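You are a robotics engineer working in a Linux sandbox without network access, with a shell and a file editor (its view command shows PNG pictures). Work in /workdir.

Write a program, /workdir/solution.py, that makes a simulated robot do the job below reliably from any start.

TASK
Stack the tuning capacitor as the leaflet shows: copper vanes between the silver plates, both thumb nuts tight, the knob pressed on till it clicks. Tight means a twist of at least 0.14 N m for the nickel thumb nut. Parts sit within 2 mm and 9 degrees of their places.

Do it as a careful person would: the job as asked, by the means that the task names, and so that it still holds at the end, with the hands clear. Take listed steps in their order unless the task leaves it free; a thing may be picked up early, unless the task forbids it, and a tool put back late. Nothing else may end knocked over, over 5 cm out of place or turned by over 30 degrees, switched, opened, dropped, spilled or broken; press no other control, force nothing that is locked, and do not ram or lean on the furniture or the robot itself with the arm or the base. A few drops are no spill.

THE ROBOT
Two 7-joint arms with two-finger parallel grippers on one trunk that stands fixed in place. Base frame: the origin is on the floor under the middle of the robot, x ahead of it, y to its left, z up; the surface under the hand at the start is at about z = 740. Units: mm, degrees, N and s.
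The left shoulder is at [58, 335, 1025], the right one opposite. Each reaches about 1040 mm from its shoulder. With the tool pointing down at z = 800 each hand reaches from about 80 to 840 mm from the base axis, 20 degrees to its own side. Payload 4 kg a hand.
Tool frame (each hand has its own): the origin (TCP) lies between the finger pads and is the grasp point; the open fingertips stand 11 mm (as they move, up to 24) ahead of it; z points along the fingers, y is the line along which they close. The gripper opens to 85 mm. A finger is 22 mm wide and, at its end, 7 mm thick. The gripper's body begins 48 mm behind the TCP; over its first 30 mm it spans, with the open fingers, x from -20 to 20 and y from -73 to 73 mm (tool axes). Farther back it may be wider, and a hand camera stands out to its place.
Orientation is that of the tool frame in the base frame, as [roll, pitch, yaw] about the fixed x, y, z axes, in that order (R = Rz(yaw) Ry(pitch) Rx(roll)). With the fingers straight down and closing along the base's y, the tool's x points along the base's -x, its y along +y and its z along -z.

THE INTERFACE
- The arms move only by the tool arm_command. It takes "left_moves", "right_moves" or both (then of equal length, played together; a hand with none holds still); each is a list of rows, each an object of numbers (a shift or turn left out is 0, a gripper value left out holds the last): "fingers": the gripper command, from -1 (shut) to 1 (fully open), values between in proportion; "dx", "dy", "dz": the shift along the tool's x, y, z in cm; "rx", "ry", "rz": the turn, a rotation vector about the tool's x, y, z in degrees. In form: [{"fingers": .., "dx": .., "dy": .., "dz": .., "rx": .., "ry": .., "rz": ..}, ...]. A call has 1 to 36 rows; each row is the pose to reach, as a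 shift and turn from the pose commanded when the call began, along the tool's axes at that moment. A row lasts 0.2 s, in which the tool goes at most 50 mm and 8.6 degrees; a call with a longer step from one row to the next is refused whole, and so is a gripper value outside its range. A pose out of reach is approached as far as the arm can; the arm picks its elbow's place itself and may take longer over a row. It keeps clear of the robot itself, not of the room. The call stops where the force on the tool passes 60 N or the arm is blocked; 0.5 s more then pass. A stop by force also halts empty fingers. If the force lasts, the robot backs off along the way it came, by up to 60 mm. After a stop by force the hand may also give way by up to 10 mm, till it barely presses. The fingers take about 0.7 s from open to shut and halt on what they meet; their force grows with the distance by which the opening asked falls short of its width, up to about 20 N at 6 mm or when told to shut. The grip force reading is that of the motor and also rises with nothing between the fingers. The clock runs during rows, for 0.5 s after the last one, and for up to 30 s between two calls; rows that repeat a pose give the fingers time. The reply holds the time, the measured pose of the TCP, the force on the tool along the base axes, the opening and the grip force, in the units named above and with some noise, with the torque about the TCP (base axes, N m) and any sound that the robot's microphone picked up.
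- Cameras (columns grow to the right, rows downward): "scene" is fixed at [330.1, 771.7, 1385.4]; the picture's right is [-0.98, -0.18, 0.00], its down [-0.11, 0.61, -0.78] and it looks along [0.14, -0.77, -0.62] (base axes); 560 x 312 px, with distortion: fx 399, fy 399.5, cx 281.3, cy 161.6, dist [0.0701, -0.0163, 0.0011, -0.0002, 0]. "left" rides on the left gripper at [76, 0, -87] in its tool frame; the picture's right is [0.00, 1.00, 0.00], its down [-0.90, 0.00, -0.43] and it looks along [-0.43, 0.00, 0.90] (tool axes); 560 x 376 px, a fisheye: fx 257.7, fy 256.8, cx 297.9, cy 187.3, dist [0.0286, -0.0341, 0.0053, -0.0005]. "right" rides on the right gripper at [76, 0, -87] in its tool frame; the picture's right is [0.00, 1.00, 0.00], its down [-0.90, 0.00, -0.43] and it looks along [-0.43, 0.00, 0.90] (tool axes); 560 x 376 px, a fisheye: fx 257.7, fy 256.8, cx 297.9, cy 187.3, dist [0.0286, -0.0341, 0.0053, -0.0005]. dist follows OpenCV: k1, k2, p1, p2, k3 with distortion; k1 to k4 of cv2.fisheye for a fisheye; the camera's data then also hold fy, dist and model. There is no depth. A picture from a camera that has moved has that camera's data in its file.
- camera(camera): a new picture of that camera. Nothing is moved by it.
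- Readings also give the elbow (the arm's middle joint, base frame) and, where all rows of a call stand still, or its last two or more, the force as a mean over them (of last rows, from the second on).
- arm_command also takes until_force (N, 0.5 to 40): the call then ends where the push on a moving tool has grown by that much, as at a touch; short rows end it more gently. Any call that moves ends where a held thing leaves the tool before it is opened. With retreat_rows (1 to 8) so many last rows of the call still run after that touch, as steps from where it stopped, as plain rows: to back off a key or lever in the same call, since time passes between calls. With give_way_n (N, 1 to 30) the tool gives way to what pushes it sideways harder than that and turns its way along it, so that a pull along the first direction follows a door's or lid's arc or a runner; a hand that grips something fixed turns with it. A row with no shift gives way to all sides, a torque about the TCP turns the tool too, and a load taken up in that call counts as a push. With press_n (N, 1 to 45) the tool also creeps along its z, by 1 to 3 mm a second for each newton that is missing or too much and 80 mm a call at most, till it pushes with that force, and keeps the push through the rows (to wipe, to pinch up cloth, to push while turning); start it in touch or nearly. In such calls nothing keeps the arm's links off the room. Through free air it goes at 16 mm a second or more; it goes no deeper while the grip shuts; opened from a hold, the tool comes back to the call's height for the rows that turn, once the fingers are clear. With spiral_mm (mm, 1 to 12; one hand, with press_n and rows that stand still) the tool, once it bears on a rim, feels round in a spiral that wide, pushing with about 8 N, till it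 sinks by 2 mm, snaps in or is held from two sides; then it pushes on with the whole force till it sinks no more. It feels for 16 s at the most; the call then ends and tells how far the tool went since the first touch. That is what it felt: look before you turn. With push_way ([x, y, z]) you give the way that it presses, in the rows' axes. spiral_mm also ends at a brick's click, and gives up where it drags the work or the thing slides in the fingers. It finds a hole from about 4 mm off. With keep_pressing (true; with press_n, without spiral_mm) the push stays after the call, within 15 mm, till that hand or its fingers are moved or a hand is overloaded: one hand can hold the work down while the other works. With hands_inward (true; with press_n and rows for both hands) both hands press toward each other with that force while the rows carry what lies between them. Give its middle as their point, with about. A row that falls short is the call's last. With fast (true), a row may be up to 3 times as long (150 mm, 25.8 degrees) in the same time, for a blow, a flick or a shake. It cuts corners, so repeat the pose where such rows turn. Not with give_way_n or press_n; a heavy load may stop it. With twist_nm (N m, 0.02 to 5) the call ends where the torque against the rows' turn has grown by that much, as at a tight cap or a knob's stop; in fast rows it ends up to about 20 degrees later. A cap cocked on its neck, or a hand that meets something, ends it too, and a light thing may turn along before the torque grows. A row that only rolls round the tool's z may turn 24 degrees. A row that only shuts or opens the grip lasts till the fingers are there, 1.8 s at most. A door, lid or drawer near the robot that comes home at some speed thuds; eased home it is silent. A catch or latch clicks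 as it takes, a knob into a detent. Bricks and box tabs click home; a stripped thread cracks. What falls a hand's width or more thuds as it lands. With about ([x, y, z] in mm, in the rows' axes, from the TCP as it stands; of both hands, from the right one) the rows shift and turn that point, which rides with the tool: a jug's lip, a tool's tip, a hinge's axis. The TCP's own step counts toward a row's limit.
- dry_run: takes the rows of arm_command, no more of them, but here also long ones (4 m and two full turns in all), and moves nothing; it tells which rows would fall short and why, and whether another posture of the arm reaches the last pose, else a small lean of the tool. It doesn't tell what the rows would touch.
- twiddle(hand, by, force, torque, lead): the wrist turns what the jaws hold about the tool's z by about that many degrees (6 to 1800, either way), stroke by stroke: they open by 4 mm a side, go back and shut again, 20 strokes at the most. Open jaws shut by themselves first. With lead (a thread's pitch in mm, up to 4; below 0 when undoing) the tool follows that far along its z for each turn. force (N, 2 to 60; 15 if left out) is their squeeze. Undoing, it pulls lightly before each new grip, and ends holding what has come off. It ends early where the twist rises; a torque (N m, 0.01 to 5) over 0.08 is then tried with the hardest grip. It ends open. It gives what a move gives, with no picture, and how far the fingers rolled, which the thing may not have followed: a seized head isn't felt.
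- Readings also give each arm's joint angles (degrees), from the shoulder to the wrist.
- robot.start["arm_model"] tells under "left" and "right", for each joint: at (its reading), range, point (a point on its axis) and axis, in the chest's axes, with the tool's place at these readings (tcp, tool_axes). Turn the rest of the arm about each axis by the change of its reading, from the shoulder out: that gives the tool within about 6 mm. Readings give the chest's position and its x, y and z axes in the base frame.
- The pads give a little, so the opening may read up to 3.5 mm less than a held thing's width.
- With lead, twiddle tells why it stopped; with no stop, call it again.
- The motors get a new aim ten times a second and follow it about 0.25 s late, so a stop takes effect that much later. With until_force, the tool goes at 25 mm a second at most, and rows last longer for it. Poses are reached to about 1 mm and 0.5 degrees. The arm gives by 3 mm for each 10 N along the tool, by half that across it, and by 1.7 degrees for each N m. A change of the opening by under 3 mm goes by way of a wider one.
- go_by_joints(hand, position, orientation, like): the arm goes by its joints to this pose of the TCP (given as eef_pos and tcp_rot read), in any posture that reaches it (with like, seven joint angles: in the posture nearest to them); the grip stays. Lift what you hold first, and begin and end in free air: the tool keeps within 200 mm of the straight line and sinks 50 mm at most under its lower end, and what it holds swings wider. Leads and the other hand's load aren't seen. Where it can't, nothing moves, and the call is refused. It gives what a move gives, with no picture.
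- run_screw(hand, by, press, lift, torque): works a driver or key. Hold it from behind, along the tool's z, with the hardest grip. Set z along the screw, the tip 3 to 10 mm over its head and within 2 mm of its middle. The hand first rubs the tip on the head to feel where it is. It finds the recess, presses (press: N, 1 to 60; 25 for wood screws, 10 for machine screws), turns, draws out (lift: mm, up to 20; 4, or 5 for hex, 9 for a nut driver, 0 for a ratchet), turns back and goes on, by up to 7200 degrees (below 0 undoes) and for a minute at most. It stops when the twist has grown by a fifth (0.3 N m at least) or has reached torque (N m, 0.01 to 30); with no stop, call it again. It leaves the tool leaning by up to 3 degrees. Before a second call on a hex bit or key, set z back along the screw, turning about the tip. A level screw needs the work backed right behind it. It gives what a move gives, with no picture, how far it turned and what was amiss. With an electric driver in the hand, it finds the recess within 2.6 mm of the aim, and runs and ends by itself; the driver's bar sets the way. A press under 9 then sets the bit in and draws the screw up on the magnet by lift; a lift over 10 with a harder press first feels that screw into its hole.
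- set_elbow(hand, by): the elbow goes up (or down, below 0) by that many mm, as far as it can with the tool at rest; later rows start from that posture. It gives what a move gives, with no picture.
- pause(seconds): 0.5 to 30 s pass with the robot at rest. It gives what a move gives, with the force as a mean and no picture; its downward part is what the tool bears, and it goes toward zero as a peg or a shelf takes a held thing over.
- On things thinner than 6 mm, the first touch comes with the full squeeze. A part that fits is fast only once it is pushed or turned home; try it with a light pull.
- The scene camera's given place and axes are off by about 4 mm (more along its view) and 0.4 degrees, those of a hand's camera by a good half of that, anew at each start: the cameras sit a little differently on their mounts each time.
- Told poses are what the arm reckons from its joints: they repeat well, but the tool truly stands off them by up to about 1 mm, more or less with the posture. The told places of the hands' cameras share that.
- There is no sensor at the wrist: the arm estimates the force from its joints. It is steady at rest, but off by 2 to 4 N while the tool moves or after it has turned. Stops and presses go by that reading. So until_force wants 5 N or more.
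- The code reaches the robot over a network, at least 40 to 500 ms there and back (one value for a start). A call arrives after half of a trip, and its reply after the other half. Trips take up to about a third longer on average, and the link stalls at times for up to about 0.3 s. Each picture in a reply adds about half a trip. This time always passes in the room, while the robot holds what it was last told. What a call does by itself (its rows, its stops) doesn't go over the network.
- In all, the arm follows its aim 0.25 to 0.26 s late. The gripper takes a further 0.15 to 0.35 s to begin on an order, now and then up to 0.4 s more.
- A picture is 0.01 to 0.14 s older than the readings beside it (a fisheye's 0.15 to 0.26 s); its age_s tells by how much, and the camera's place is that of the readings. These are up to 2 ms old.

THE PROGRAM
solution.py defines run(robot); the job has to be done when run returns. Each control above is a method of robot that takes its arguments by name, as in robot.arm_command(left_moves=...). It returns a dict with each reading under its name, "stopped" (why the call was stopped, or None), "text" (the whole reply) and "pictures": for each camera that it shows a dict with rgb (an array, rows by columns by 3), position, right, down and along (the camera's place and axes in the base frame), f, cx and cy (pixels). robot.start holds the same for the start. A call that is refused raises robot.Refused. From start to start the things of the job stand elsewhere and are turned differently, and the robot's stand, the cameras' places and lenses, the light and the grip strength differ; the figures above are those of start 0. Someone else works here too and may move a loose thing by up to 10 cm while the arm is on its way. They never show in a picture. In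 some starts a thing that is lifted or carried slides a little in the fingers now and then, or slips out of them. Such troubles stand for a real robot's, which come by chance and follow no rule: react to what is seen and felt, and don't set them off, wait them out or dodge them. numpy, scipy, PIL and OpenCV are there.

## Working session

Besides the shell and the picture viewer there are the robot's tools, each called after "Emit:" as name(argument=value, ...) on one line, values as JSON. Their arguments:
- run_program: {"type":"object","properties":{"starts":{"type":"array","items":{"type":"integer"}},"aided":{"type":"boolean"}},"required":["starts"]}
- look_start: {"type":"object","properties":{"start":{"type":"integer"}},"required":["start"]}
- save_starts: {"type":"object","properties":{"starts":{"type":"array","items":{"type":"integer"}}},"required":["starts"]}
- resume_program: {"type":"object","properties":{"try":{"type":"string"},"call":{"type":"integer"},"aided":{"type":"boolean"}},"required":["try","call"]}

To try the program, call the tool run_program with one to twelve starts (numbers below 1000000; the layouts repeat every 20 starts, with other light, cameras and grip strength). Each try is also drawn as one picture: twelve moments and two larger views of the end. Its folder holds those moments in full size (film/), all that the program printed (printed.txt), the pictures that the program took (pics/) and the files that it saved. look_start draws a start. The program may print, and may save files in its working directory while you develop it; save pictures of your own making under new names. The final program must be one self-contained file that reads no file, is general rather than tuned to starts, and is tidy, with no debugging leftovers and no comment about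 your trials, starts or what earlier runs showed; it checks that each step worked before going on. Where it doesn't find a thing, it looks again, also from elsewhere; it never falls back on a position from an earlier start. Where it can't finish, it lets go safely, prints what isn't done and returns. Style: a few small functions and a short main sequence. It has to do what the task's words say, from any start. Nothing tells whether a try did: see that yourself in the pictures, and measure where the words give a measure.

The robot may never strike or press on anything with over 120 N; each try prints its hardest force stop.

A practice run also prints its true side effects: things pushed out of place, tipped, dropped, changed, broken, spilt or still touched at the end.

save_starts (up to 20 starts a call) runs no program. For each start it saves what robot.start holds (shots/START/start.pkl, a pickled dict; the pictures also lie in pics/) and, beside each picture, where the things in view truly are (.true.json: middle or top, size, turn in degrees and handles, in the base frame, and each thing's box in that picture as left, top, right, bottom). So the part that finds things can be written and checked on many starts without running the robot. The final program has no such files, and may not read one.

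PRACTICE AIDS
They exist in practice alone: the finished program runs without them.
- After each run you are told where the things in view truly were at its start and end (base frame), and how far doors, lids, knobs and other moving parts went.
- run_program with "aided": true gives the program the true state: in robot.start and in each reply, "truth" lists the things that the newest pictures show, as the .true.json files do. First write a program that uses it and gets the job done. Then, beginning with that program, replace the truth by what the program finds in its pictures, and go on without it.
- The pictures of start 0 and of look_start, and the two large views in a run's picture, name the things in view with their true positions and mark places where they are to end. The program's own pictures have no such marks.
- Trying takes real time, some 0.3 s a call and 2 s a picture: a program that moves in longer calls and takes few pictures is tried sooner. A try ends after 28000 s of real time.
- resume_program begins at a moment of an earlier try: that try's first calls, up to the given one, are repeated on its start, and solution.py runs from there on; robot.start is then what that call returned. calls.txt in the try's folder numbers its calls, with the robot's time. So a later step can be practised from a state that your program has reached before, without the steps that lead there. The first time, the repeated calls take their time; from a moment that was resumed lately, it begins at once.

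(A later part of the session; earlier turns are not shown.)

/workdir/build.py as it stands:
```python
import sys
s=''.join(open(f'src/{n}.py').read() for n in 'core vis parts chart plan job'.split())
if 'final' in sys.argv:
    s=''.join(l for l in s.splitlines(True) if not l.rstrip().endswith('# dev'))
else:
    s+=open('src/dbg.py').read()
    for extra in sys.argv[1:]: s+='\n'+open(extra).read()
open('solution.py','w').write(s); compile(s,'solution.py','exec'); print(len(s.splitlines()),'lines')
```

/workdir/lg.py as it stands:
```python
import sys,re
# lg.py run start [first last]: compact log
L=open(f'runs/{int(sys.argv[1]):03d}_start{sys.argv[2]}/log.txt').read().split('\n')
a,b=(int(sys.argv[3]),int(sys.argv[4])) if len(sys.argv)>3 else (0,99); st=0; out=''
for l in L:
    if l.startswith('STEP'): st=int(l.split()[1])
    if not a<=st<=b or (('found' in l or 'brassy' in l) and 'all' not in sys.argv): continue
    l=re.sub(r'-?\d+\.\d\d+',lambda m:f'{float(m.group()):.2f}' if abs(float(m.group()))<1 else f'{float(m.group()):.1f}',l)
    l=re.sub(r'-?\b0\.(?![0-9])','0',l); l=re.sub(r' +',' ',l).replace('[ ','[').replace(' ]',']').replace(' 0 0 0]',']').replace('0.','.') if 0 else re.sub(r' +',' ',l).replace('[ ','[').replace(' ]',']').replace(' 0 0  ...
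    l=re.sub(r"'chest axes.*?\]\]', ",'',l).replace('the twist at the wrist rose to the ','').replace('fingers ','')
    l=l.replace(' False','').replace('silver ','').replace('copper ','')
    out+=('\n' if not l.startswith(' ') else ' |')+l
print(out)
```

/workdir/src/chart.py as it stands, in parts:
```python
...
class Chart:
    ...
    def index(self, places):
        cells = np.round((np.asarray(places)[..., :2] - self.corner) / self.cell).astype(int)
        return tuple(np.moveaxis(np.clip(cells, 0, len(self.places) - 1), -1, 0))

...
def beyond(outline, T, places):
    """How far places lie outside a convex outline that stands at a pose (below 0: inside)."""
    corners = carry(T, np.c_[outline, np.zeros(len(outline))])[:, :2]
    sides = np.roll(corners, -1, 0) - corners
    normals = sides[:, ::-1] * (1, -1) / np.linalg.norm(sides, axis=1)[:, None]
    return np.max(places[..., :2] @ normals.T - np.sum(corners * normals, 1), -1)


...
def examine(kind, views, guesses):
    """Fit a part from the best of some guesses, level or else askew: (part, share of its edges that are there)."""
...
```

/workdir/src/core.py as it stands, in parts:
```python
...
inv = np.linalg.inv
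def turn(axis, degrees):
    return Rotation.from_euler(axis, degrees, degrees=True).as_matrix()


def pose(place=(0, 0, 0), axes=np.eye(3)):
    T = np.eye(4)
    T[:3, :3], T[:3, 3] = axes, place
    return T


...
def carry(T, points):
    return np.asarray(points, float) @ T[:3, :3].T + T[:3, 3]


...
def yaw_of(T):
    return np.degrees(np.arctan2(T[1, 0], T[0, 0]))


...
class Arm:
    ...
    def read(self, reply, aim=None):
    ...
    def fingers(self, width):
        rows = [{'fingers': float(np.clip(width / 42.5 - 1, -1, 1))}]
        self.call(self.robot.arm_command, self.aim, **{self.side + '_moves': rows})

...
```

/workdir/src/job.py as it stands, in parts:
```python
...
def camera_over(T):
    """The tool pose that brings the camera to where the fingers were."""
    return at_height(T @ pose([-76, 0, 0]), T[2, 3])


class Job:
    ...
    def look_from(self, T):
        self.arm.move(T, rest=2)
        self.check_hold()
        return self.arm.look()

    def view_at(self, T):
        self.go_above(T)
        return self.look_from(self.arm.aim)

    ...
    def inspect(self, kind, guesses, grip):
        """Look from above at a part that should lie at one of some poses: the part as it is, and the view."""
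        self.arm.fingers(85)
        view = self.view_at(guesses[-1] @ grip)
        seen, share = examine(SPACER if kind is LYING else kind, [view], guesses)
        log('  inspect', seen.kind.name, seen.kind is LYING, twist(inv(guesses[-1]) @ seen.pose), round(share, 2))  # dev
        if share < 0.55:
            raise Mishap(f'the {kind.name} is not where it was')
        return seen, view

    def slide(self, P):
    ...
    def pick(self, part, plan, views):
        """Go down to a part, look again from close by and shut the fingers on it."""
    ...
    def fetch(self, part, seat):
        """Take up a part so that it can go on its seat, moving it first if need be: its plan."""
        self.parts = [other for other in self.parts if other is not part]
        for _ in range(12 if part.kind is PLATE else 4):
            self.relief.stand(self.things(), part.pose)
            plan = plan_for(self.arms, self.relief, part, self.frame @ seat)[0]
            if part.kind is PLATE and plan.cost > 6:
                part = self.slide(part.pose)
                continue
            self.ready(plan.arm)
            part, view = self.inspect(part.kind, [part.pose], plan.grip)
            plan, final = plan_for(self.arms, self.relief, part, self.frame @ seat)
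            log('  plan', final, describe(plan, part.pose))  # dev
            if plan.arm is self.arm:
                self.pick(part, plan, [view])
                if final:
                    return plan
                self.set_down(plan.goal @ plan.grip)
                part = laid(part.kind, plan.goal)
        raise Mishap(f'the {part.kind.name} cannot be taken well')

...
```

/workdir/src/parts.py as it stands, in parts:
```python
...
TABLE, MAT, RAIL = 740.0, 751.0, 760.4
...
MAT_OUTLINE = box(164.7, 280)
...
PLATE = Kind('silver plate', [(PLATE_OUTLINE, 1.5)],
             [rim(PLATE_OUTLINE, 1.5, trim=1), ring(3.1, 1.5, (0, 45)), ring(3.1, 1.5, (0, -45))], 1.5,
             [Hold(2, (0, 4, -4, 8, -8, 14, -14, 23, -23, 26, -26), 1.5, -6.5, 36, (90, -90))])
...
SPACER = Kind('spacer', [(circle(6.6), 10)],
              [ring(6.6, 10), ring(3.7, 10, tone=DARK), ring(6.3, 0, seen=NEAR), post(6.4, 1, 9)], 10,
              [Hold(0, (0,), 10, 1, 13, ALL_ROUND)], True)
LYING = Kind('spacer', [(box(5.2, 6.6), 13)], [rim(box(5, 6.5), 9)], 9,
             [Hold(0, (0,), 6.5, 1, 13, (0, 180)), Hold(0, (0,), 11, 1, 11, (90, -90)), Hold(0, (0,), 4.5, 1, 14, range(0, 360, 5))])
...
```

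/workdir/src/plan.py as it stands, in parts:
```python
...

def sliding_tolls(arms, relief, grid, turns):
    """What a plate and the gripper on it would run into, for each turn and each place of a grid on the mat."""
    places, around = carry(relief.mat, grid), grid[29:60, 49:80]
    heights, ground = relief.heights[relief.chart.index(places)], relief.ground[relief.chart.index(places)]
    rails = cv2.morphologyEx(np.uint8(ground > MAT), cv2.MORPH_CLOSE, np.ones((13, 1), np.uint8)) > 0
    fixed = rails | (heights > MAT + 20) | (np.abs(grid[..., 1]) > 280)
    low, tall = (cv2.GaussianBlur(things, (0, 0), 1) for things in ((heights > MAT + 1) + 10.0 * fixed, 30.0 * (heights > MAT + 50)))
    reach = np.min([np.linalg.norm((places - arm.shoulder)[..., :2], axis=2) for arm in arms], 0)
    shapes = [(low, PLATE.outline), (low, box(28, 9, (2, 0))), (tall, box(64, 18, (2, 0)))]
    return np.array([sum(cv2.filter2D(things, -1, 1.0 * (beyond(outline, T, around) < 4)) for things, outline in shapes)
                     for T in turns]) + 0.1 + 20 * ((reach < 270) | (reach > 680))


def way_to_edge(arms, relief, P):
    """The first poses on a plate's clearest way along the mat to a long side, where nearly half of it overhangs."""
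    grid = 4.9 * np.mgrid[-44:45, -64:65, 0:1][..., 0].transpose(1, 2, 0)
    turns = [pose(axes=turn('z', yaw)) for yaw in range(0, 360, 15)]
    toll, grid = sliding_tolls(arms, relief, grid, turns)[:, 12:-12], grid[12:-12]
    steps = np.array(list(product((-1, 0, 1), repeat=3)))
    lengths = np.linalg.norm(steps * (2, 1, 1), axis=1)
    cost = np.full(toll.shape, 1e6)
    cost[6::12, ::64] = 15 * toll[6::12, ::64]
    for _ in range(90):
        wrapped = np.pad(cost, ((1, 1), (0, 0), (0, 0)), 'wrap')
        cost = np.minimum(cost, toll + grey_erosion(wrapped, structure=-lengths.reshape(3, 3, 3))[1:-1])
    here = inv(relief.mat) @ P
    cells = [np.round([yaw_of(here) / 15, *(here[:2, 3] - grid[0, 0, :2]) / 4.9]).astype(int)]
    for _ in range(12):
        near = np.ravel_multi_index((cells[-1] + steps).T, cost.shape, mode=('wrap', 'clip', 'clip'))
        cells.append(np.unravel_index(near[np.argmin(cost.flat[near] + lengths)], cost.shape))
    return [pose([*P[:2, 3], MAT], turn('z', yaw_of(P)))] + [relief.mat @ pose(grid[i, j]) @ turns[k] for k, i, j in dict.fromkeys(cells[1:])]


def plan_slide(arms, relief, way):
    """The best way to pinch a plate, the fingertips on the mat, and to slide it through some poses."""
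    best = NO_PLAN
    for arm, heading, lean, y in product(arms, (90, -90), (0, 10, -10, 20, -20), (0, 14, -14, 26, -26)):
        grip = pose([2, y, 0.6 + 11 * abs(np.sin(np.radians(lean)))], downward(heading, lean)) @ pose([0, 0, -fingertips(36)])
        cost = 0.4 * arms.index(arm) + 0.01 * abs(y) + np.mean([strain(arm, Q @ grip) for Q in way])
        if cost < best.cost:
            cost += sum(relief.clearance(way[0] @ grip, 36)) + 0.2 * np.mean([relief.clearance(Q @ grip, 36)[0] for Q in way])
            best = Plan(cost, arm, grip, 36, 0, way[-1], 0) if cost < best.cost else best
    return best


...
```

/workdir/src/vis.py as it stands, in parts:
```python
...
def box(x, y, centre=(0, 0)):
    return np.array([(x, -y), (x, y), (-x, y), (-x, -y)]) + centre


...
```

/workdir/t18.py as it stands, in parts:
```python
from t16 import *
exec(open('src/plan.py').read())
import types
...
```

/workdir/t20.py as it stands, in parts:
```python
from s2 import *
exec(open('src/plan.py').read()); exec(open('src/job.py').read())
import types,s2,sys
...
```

```bash
cd /workdir; for s in 45 48 58; do echo == $s; python lg.py 26 $s | tr '|' '\n' | grep -E "slide|inspect|MISHAP|DROP|plan" | tail -n +5 | sed -E 's/ 751\.? 0 0 / /g; s/ 0 0 0 / /; s/\] \[[0-9. -]*\] / /; s/ w36//; s/ ov0.0//; s/inspect plate/ins/; s/ drop0.0//' | tr '\n' '~' | sed 's/~ ins/ ins/g' | tr '~' '\n' | cut -c1-170; done
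```

```text
== 45
DROP 0
 slide [313.6 108.9 56.9] > [278.7 141.8 90.1 l c0.1 at[2. 0] h147/l0>h-180/l0 v25 touch -1.7  ins [-27.9 -34.7 -31.6] 1.0 
 slide [313.4 113.9 58.5] > [278.7 141.8 90.1 l c0.1 at[2. 0] h149/l0>h-180/l0 v26 touch -1.6  ins [-6.6 -14.2 -14.6] 0.58 
 slide [292.9 135.2 75.5] > [278.7 141.8 90.1 l c0.0 at[2. 0] h166/l0>h-180/l0 v27 touch -1.7  ins [-5.3 -7.4 -8.4] 0.9 
 slide [286.1 136.5 81.7] > [278.7 141.8 90.1 l c0.1 at[2. 0] h172/l0>h-180/l0 v28 touch -1.7  ins [1.4 -0.02 -6.8] 0.96  ins [0.32 0.44 -0.06] 0.94 
 plan True [278. 144. 751.] l c3.5 ov5.1 at[2. 23.] h173/l10>h90/l10 drop41.4 v30 
DROP 1
 slide [358.6 55.6 28.3] > [317.2 112.7 45.0 l c0.1 at[2. 14.] h118/l0>h135/l0 v39 touch -1.7  ins [-0.26 -3.5 -5.5] 1.0 
 slide [319.5 110.0 39.5] > [277.9 142.1 90.0 l c0.0 at[2. 0] h130/l0>h-180/l0 v40 touch -1.5  ins [-23. -32.5 -48.8] 0.98 
 slide [310.5 119.1 41.2] > [277.9 142.1 90.0 l c0.0 at[2. 0] h131/l0>h-180/l0 v41 touch -1.8  ins [-12.2 -18.2 -28.1] 0.51
MISHAP the plate is not where it was
 slide [286.7 135.2 61.8] > [276.8 142.0 90.1 l c0.1 at[2. 0] h152/l0>h-180/l0 v49 touch -1.8  ins [-2.4 -7.0 -17.5] 0.96 
 slide [283.9 139.7 72.6] > [276.8 142.0 90.1 l c0.1 at[2. 0] h163/l0>h-180/l0 v50 touch -1.6  ins [-1.3 -3.4 6.0 -3.0 0.3 -1.2] 1.0  ins [-0.19 -0.82 -0.11] 0.99 
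 plan True [281. 140. 757.] l c1.4 ov7.6 at[2. -26.] h179/l-3>h90/l0 drop4.6 v52 
MISHAP the did not take the plate ins [0.16 0.05 0.02] 1.0 
 plan True [277. 127. 751.] l c3.3 ov6.1 at[2. 23.] h174/l10>h90/l10 drop42.4 v61 
DROP 2
 slide [469.7 205.9 69.7] > [527.7 190.8 59.9 l c1.5 at[2. 14.] h160/l-10>h150/l-10 v70 touch -1.9  ins [-0.84 0.26 6.1 -4.3 1.6 0.81] 0.99  ins [0.14 -2.1 0.04] 0.94 
 plan True [529. 189. 757.] l c1.4 ov7.5 at[2. -26.] h151/l-4>h90/l0 drop4.5 v72 
MISHAP the did not take the plate
 slide [520.9 182.4 55.1] > [577.3 201.2 90.1 l c0.8 at[2. -26.] h145/l0>h-180/l0 v80 touch -1.8  ins [-9.0 14.0 6.0 -1.3 1.7 -11.5] 0.99  ins [-0.81 0.51 -0.14] 0.97 
 plan True [563. 191. 757.] l c1.5 ov6.6 at[2. -26.] h168/l-1>h90/l0 drop3.6 v82 
MISHAP the did not take the plate
 slide [556.9 182.7 73.4] > [591.8 181.5 90.0 l c0.5 at[2. 0] h163/l0>h180/l0 v90 touch -1.8  ins [-4.8 28.3 -17.3] 0.99 
 slide [563.5 176.6 72.7] > [591.8 181.5 90.0 l c0.6 at[2. 0] h163/l0>h180/l0 v91 touch -1.8  ins [-0.8 6.1 -15.4] 1.0 
 slide [585.7 180.7 74.6] > [591.8 181.5 90.0 l c0.6 at[2. 0] h165/l0>h180/l0 v92 touch -1.7  ins [3.6 3.6 -17.0] 0.97 
 slide [588.2 185.0 73.0] > [591.8 186.4 90.0 l c0.6 at[2. 0] h163/l-10>h180/l-10 v93 touch -2.0  ins [0.43 -1.5 0.55] 0.97  ins [0.08 0.43 0.18] 0.97 
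 plan True [593. 187. 751.] l c3.3 ov6.1 at[2. -23.] h1/l10>h-90/l10 drop42.4 v95 
MISHAP the met something by the plate ins [0.14 0.27 -0.19] 0.95 
 plan True [593. 187. 751.] l c3.3 ov6.1 at[2. -23.] h-180/l-10>h90/l-10 drop42.4 v104 
DROP 3
 slide [555.1 200.7 88.9] > [592.2 191.6 90.1 l c0.3 at[2. -14.] h179/l0>h-180/l0 v113 touch -1.6  ins [-3.0 2.8 -0.48] 0.96 
 slide [589.4 188.5 89.6] > [592.3 186.7 90.1 l c0.1 at[2. 0] h-0/l0>h0/l0 v114 touch -1.9  ins [1. 1.1 -0.63] 0.93 
 slide [591.1 187.7 89.5] > [592.3 186.7 90.1 l c0.2 at[2. 0] h-1/l10>h0/l10 v115 touch -1.8  ins [0.3 0.33 0.35] 1.0 
 slide [591.9 187.0 90.4] > [592.3 186.7 90.1 l c0.2 at[2. 0] h0/l10>h0/l10 v116 touch -1.9  ins [0.28 0.43 -0.08] 1.0 
 slide [591.8 187.0 90.0] > [592.3 186.7 90.1 l c0.2 at[2. 0] h-0/l10>h0/l10 v117 touch -2.0  ins [1.6 -2.4 2.8] 0.99 
 slide [594.6 188.3 92.8] > [592.3 186.7 90.1 l c0.3 at[2. 26.] h-177/l0>h-180/l0 v118 touch -1.8  ins [0.82 -0.48 -0.21] 0.91 
 slide [592.7 187.5 89.9] > [592.3 186.7 90.1 l c0.2 at[2. 0] h-0/l10>h0/l10 v119 touch -1.9  ins [0.72 0.08 0.27] 1.0 
 slide [592.2 187.4 90.3] > [592.3 186.7 90.1 l c0.2 at[2. 0] h0/l10>h0/l10 v120 touch -1.8  ins [1.4 -0.98 -0.54] 1.0 
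 slide [593.2 188.1 89.5] > [592.3 186.7 90.1 l c0.2 at[2. 0] h-0/l10>h0/l10 v121 touch -2.1  ins [1.1 -0.37 -0.02] 1.0 
 slide [592.6 187.8 90.1] > [592.3 186.7 90.1 l c0.2 at[2. 0] h0/l10>h0/l10 v122 touch -2.1  ins [0.76 -0.34 0.36] 1.0 
 slide [592.6 187.4 90.4] > [592.3 186.7 90.1 l c0.2 at[2. 0] h0/l10>h0/l10 v123 touch -1.9  ins [0.05 -0.02 0.16] 1.0 
 slide [592.3 186.7 90.2] > [592.3 186.7 90.1 l c0.2 at[2. 0] h0/l10>h0/l10 v124 touch -1.8  ins [-0.43 -0.35 -0.14] 1.0
MISHAP the plate cannot be taken well
 slide [592.7 186.0 89.8] > [591.8 205.5 90.0 l c0.2 at[2. 0] h-0/l10>h-0/l10 v132 touch -2.1  ins [-2.8 2.0 0.56] 1.0  ins [-0.19 -1.5 5.7 -1.7 0.57 0.1] 0.99 
 plan True [591. 202. 757.] l c3.2 ov6.1 at[2. -26.] h-179/l-12>h90/l-10 drop36.9 v134 
== 48
DROP 0
 slide [305.0 106.0 93.2] > [277.4 107.8 90.1 l c0.0 at[2. 0] h-177/l0>h-180/l0 v25 touch -1.5  ins [-0.67 -3.8 -0.36] 0.99  ins [0.05 0.31 -0.12] 1.0 
 plan True [281. 107. 751.] l c2.8 ov6.1 at[2. 26.] h180/l10>h90/l10 drop34.5 v27 
DROP 1
 slide [334.9 90.3 -89.7] > [277.4 88.5 -89.9 l c0.0 at[2. 0] h-180/l0>h-180/l0 v36 touch -1.5  ins [0.41 46.7 -1.1] 0.2
MISHAP the plate is not where it was
 slide [333.2 142.9 -89.9] > [277.3 132.4 -89.9 l c0.0 at[2. 0] h-180/l0>h-180/l0 v44 touch -1.7  ins [0.42 4.4 -0.48] 1.0  ins [-0.03 -0.12 0.02] 1.0 
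 plan True [282. 132. 751.] l c2.9 ov6.1 at[2. -26.] h180/l10>h-90/l10 drop38.0 v46 
DROP 2 ins [-0.35 -0.32 0.25] 1.0 
 plan [455. 244. 760.] l c2.2 ov4.2 at[2. 8.] h57/l-12>h90/l-20 v56  ins [0.81 -0.33 -0.03] 1.0 
 plan True [464. 263. 760.] l c1.4 ov8.0 at[2. -26.] h-90/l0>h-90/l0 drop5.0 v59 
DROP 3
 slide [341.7 68.0 166.0] > [282.3 68.7 105.2 l c0.0 at[2. 0] h-104/l0>h-165/l0 v68 touch -1.6  ins [-0.73 -6.2 0.02] 1.0 
 slide [288.5 69.6 105.2] > [277.4 68.7 90.2 l c0.0 at[2. 0] h-165/l0>h-180/l0 v69 touch -1.7  ins [-2.7 -3.8 6.1 -2.6 0.6 0.19] 1.0  ins [-0.09 -0.4 -0.07] 1.0 
 plan True [282. 66. 757.] l c1.4 ov7.4 at[2. -26.] h-180/l-3>h90/l0 drop4.4 v71 
MISHAP the did not take the plate ins [0.15 0.62 -0.31] 1.0 
 plan True [278. 54. 751.] l c3.2 ov6.1 at[2. 26.] h175/l10>h90/l10 drop34.5 v80 
== 58
DROP 0
 slide [640.1 7.1 -72.0] > [669.7 54.1 -134.9 l c0.3 at[2. -26.] h-162/l0>h135/l0 v25 touch -1.7  ins [6.0 4.5 3.8] 0.22
MISHAP the plate is not where it was
 slide [668.2 53.1 -118.7] > [659.9 113.2 -119.9 l c0.0 at[2. 0] h151/l0>h150/l0 v33 touch -1.4  ins [33.2 25.2 -16.1] 1.0 
 slide [665.2 71.8 -135.9] > [650.0 132.7 -119.9 l c0.0 at[2. 0] h134/l0>h150/l0 v34 touch -1.8  ins [32.5 37.0 -16.2] 1.0 
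 slide [665.9 86.1 -136.1] > [640.2 142.5 -134.9 l c0.0 at[2. 0] h134/l0>h135/l0 v35 touch -1.4  ins [3.5 2.8 1.3 7.7 -0.46 -5.2] 0.78  ins [0.16 4.4 1.2 -6.2 0.11 0.07] 
 plan [642. 135. 754.] l c1.8 ov4.3 at[2. 26.] h130/l-1>h90/l0 v37 
MISHAP the did not take the plate
 slide [641.4 134.1 -141.9] > [601.0 191.5 -90.0 l c0.9 at[2. 0] h128/l10>h-180/l10 v45 touch -1.6  ins [0.53 -0.05 0.03] 0.98 
 slide [601.0 191.0 -89.9] > [542.2 196.3 -90.0 l c1.0 at[2. 0] h-180/l10>h-180/l10 v46 touch -1.6  ins [-0.45 1.3 0.03] 0.99 
 slide [543.5 196.8 -89.9] > [483.4 181.6 -90.0 l c0.0 at[2. 0] h-180/l0>h-180/l0 v47 touch -1.6  ins [-0.49 3.2 -0.29] 0.93 
 slide [486.6 182.1 -90.2] > [478.5 181.6 -90.0 l c0.0 at[2. 0] h180/l0>h-180/l0 v48 touch -1.5  ins [-0.54 1.4 -0.94] 0.97  ins [0.29 -0.06 0.2] 0.99 
 plan True [480. 182. 751.] l c2.9 ov6.1 at[2. -23.] h179/l10>h-163/l10 drop42.4 v50 
DROP 1
 slide [653.6 124.6 -102.1] > [620.3 181.3 -119.9 l c0.0 at[2. 0] h168/l0>h150/l0 v59 touch -1.7  ins [1.6 6.3 8.7] 0.99 
 slide [624.9 176.8 -111.2] > [566.3 200.8 -104.9 l c1.0 at[2. 0] h159/l-10>h165/l-10 v60 touch -1.7  ins [-0.82 0 0.19] 0.99 
 slide [566.5 201.6 -104.7] > [507.5 190.9 -89.9 l c0.1 at[2. -14.] h165/l0>h-180/l0 v61 touch -1.6  ins [-1.8 2.0 -6.3] 1.0 
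 slide [509.6 192.7 -96.2] > [478.2 181.0 -89.9 l c0.0 at[2. 0] h174/l0>h-180/l0 v62 touch -1.6  ins [-10.8 26.6 -2.5] 1.0 
 slide [504.7 191.9 -92.4] > [478.2 181.0 -89.9 l c0.0 at[2. 0] h178/l0>h-180/l0 v63 touch -1.5  ins [-0.2 1.9 -0.88] 0.95  ins [-0.12 0.05 -0.01] 0.99 
 plan True [480. 181. 751.] l c2.8 ov6.1 at[2. -23.] h179/l10>h-163/l10 drop42.4 v65 
DROP 2 ins [0.31 -0.07 -0.07] 1.0 
 plan True [519. 241. 758.] l c1.4 ov8.0 at[2. 26.] h115/l7>h17/l0 drop5.0 v75 
DROP 3
 slide [673.8 125.0 -69.7] > [630.3 181.7 -104.9 l c0.0 at[2. 0] h-160/l0>h165/l0 v84 touch -1.5  ins [21.7 38.2 7.3] 1.0 
 slide [661.6 150.9 -97.6] > [600.9 191.5 -89.9 l c0.3 at[2. 0] h172/l-10>h-180/l-10 v85 touch -1.7  ins [-1.6 2.3 0.21] 1.0
 slide [603.2 193.1 -89.7] > [542.1 206.1 -104.9 r c2.8 at[2. 0] h-180/l-20>h165/l-20 v91 touch -1.6  ins [-0.66 0.79 8.9 8. 0.66 -0.23] 0.99  ins [1.2 1.2 -4.6 -5.6 -1.5
 plan [545. 205. 755.] l c1.4 ov5.1 at[2. 14.] h165/l-2>h90/l0 v93 
MISHAP the did not take the plate
 slide [541.2 196.9 -106.5] > [482.9 181.2 -89.9 l c0.2 at[2. 0] h164/l20>h-180/l20 v101 touch -1.6  ins [-1.5 -0.06 0.97] 0.96  ins [-0.09 0.47 -0.05] 0.99 
 plan True [483. 183. 751.] l c2.6 ov8.0 at[2. -26.] h-179/l0>h-163/l0 drop5.0 v103 
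```

```bash
cd /workdir && python - <<'EOF'
def sub(path, old, new):
    s=open(path).read(); assert s.count(old)==1,(path,old,s.count(old)); open(path,'w').write(s.replace(old,new))
J='src/job.py'; P='src/plan.py'
sub(P,'''    heights, ground = relief.heights[relief.chart.index(places)], relief.ground[relief.chart.index(places)]
''','''    heights, ground, off_mat = (chart[relief.chart.index(places)] for chart in (relief.heights, relief.ground, relief.off_mat))
''')
sub(P,'''    low, tall = (cv2.GaussianBlur(things, (0, 0), 1) for things in ((heights > MAT + 1) + 10.0 * fixed, 30.0 * (heights > MAT + 50)))
''','''    low = cv2.GaussianBlur((heights > np.where(off_mat > 3, TABLE, MAT) + 1) + 10.0 * fixed, (0, 0), 1)
''')
sub(P,'''(low, box(28, 9, (2, 0))), (tall, box(64, 18, (2, 0)))]''','''(low, box(30, 9, (2, 0))), (30.0 * (heights > MAT + 50), box(66, 20, (2, 0)))]''')
sub(P,'''    toll, grid = sliding_tolls(arms, relief, grid, turns)[:, 12:-12], grid[12:-12]
''','''    tolls = sliding_tolls(arms, relief, grid, turns)
    toll, grid = tolls[:, 12:-12], grid[12:-12]
''')
sub(P,'''    cost[6::12, ::64] = 15 * toll[6::12, ::64]
''','''    cost[6::12, ::64] = 15 * (toll[6::12, ::64] + tolls[6::12, 8::72] % 20)
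''')
sub(P,'(90, -90), (0, 10, -10, 20, -20), (0, 14','(90, -90), (10, -10, 20, -20), (0, 14')
sub(J,'''        """Look from above at a part that should lie at one of some poses: the part as it is, and the view."""
        self.arm.fingers(85)
        view = self.view_at(guesses[-1] @ grip)
        seen, share = examine(SPACER if kind is LYING else kind, [view], guesses)
''','''        """Look from above at a part that should lie at one of some poses: the part as it is, and the views."""
        self.arm.fingers(85)
        views = [self.view_at(guesses[-1] @ grip)]
        seen, share = examine(SPACER if kind is LYING else kind, views, guesses)
        if abs(seen.pose[2, 3] - guesses[-1][2, 3]) > 0.5:
            views.append(self.look_from(camera_over(self.arm.aim)))
            seen, share = examine(kind, views, guesses)
''')
sub(J,'        return seen, view\n','        return seen, views\n')
sub(J,'part, view = self.inspect(part.kind','part, views = self.inspect(part.kind')
sub(J,'self.pick(part, plan, [view])','self.pick(part, plan, views)')
EOF
grep -n "% 20" -B12 -A3 src/plan.py | head -50
```

```text
170-                     for T in turns]) + 0.1 + 20 * ((reach < 270) | (reach > 680))
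171-
172-
173-def way_to_edge(arms, relief, P):
174-    """The first poses on a plate's clearest way along the mat to a long side, where nearly half of it overhangs."""
175-    grid = 4.9 * np.mgrid[-44:45, -64:65, 0:1][..., 0].transpose(1, 2, 0)
176-    turns = [pose(axes=turn('z', yaw)) for yaw in range(0, 360, 15)]
177-    tolls = sliding_tolls(arms, relief, grid, turns)
178-    toll, grid = tolls[:, 12:-12], grid[12:-12]
179-    steps = np.array(list(product((-1, 0, 1), repeat=3)))
180-    lengths = np.linalg.norm(steps * (2, 1, 1), axis=1)
181-    cost = np.full(toll.shape, 1e6)
182:    cost[6::12, ::64] = 15 * (toll[6::12, ::64] + tolls[6::12, 8::72] % 20)
183-    for _ in range(90):
184-        wrapped = np.pad(cost, ((1, 1), (0, 0), (0, 0)), 'wrap')
185-        cost = np.minimum(cost, toll + grey_erosion(wrapped, structure=-lengths.reshape(3, 3, 3))[1:-1])
```

```bash
cd /workdir && python - <<'EOF'
def between(path, a, b, new):
    s=open(path).read(); i=s.index(a); j=s.index(b,i); open(path,'w').write(s[:i]+new+s[j:])
P='src/plan.py'
between(P,'def sliding_tolls','def plan_slide','''def in_the_way(relief, grid, turns):
    """How much a plate and the gripper on it would run into, for each turn and each place of a grid on the mat."""
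    cells, middle = relief.chart.index(carry(relief.mat, grid)), grid[29:60, 49:80]
    heights = relief.heights[cells]
    rails = cv2.morphologyEx(np.uint8(relief.ground[cells] > MAT), cv2.MORPH_CLOSE, np.ones((13, 1), np.uint8)) > 0
    fixed = rails | (heights > MAT + 20) | (np.abs(grid[..., 1]) > MAT_OUTLINE.max())
    low = cv2.GaussianBlur((heights > np.where(relief.off_mat[cells] > 3, TABLE, MAT) + 1) + 10.0 * fixed, (0, 0), 1)
    shapes = [(low, PLATE.outline), (low, box(30, 9, (2, 0))), (30.0 * (heights > MAT + 50), box(66, 20, (2, 0)))]
    return np.array([sum(cv2.filter2D(things, -1, 1.0 * (beyond(outline, T, middle) < 4)) for things, outline in shapes)
                     for T in turns])


def way_to_edge(arms, relief, P):
    """The first poses on a plate's clearest way along the mat to a long side, where nearly half of it overhangs."""
    wide = 4.9 * np.mgrid[-44:45, -64:65, 0:1][..., 0].transpose(1, 2, 0)
    grid, turns = wide[12:-12], [pose(axes=turn('z', yaw)) for yaw in range(0, 360, 15)]
    reach = np.min([np.linalg.norm((carry(relief.mat, grid) - arm.shoulder)[..., :2], axis=2) for arm in arms], 0)
    hindrance = in_the_way(relief, wide, turns)
    toll = hindrance[:, 12:-12] + 0.1 + 20 * ((reach < 270) | (reach > 680))
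    cost = np.full(toll.shape, 1e6)
    cost[6::12, [0, -1]] = 15 * (toll[6::12, [0, -1]] + hindrance[6::12, [8, -9]])
    steps = np.array(list(product((-1, 0, 1), repeat=3)))
    lengths = np.linalg.norm(steps * (2, 1, 1), axis=1)
    for _ in range(90):
        wrapped = np.pad(cost, ((1, 1), (0, 0), (0, 0)), 'wrap')
        cost = np.minimum(cost, toll + grey_erosion(wrapped, structure=-lengths.reshape(3, 3, 3))[1:-1])
    here = inv(relief.mat) @ P
    cells = [np.round([yaw_of(here) / 15, *(here[:2, 3] - grid[0, 0, :2]) / 4.9]).astype(int)]
    for _ in range(12):
        near = np.ravel_multi_index((cells[-1] + steps).T, cost.shape, mode=('wrap', 'clip', 'clip'))
        cells.append(np.unravel_index(near[np.argmin(cost.flat[near] + lengths)], cost.shape))
    way = [relief.mat @ pose(grid[i, j]) @ turns[k] for k, i, j in dict.fromkeys(cells[1:])]
    return [pose([*P[:2, 3], MAT], turn('z', yaw_of(P))), *way]


''')
EOF
python t25.py 1 2 9 10 14 15 18; python build.py
```

```text
2 [379. 182.] [0.1 0.1] [279. 171.] True l c2.2 w36 ov6.1 at[ 2. 23.] h180/l10>h90/l10 drop7.9 2s
2 [556. 257.] [0.1] [593. 257.] True l c2.3 w36 ov6.1 at[ 2. 23.] h180/l-10>h-90/l-10 drop7.9 1s
2 [316. 196.] [0.1] [279. 171.] True l c2.2 w36 ov6.1 at[ 2. 23.] h180/l10>h90/l10 drop7.9 1s
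9 [543. 241.] [20.   0.1  0.1] [383. 227.] True l c2.2 w36 ov6.1 at[  2. -23.] h179/l10>h-91/l10 drop7.9 3s
9 [459. 104.] [0.1 0.1] [382. 105.] True l c2.2 w36 ov6.1 at[  2. -23.] h179/l10>h-91/l10 drop7.9 2s
9 [453. 198.] [0.1 0.1] [383. 203.] True l c2.1 w36 ov6.1 at[ 2. 23.] h179/l10>h89/l10 drop7.9 2s
10 [406.  58.] [0.1] [377.  59.] True l c2.1 w36 ov6.1 at[ 2. 23.] h180/l10>h90/l10 drop7.9 1s
10 [630. 177.] [0.2 0.1] [691. 167.] True l c2.2 w36 ov6.1 at[ 2. 23.] h-0/l10>h90/l10 drop7.9 2s
10 [493. 148.] [0.1 0.1] [378. 147.] True l c2.1 w36 ov6.1 at[ 2. 23.] h180/l10>h90/l10 drop7.9 2s
14 [373. 158.] [0.2] [328. 160.] True l c2.1 w36 ov6.1 at[  2. -23.] h-180/l10>h-90/l10 drop7.9 1s
14 [383. 141.] [0.2] [328. 141.] True l c2.1 w36 ov6.1 at[ 2. 23.] h-180/l10>h90/l10 drop7.9 1s
14 [554. 244.] [0.2 0.1] [641. 249.] True l c2.3 w36 ov6.1 at[  2. -23.] h-180/l-10>h90/l-10 drop7.9 2s
15 [467. 198.] [0.4 0.1] [586. 154.] True l c2.0 w36 ov6.1 at[  2. -26.] h0/l10>h-90/l10 drop3.4 2s
15 [433. 287.] [2.6 2.3 0.1] [591. 267.] True l c2.3 w36 ov6.1 at[  2. -23.] h-180/l-10>h90/l-10 drop7.9 4s
15 [338.  47.] [0.1] [278.  46.] True l c2.1 w36 ov6.1 at[  2. -23.] h-180/l10>h-90/l10 drop7.9 1s
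18 [579. 277.] [1.2 0.1] [477. 204.] True l c1.9 w36 ov6.1 at[  2. -23.] h180/l10>h-163/l10 drop7.9 2s
18 [705. 196.] [0.1 0.1 0.1 0.1] [477. 204.] True l c1.9 w36 ov6.1 at[  2. -23.] h180/l10>h-163/l10 drop7.9 4s
18 [653.  77.] [0.1 0.1 0.1 0.1 0.1] [477. 199.] True l c2.2 w36 ov6.1 at[ 2. 23.] h180/l10>h17/l10 drop7.9 5s
1245 lines
```

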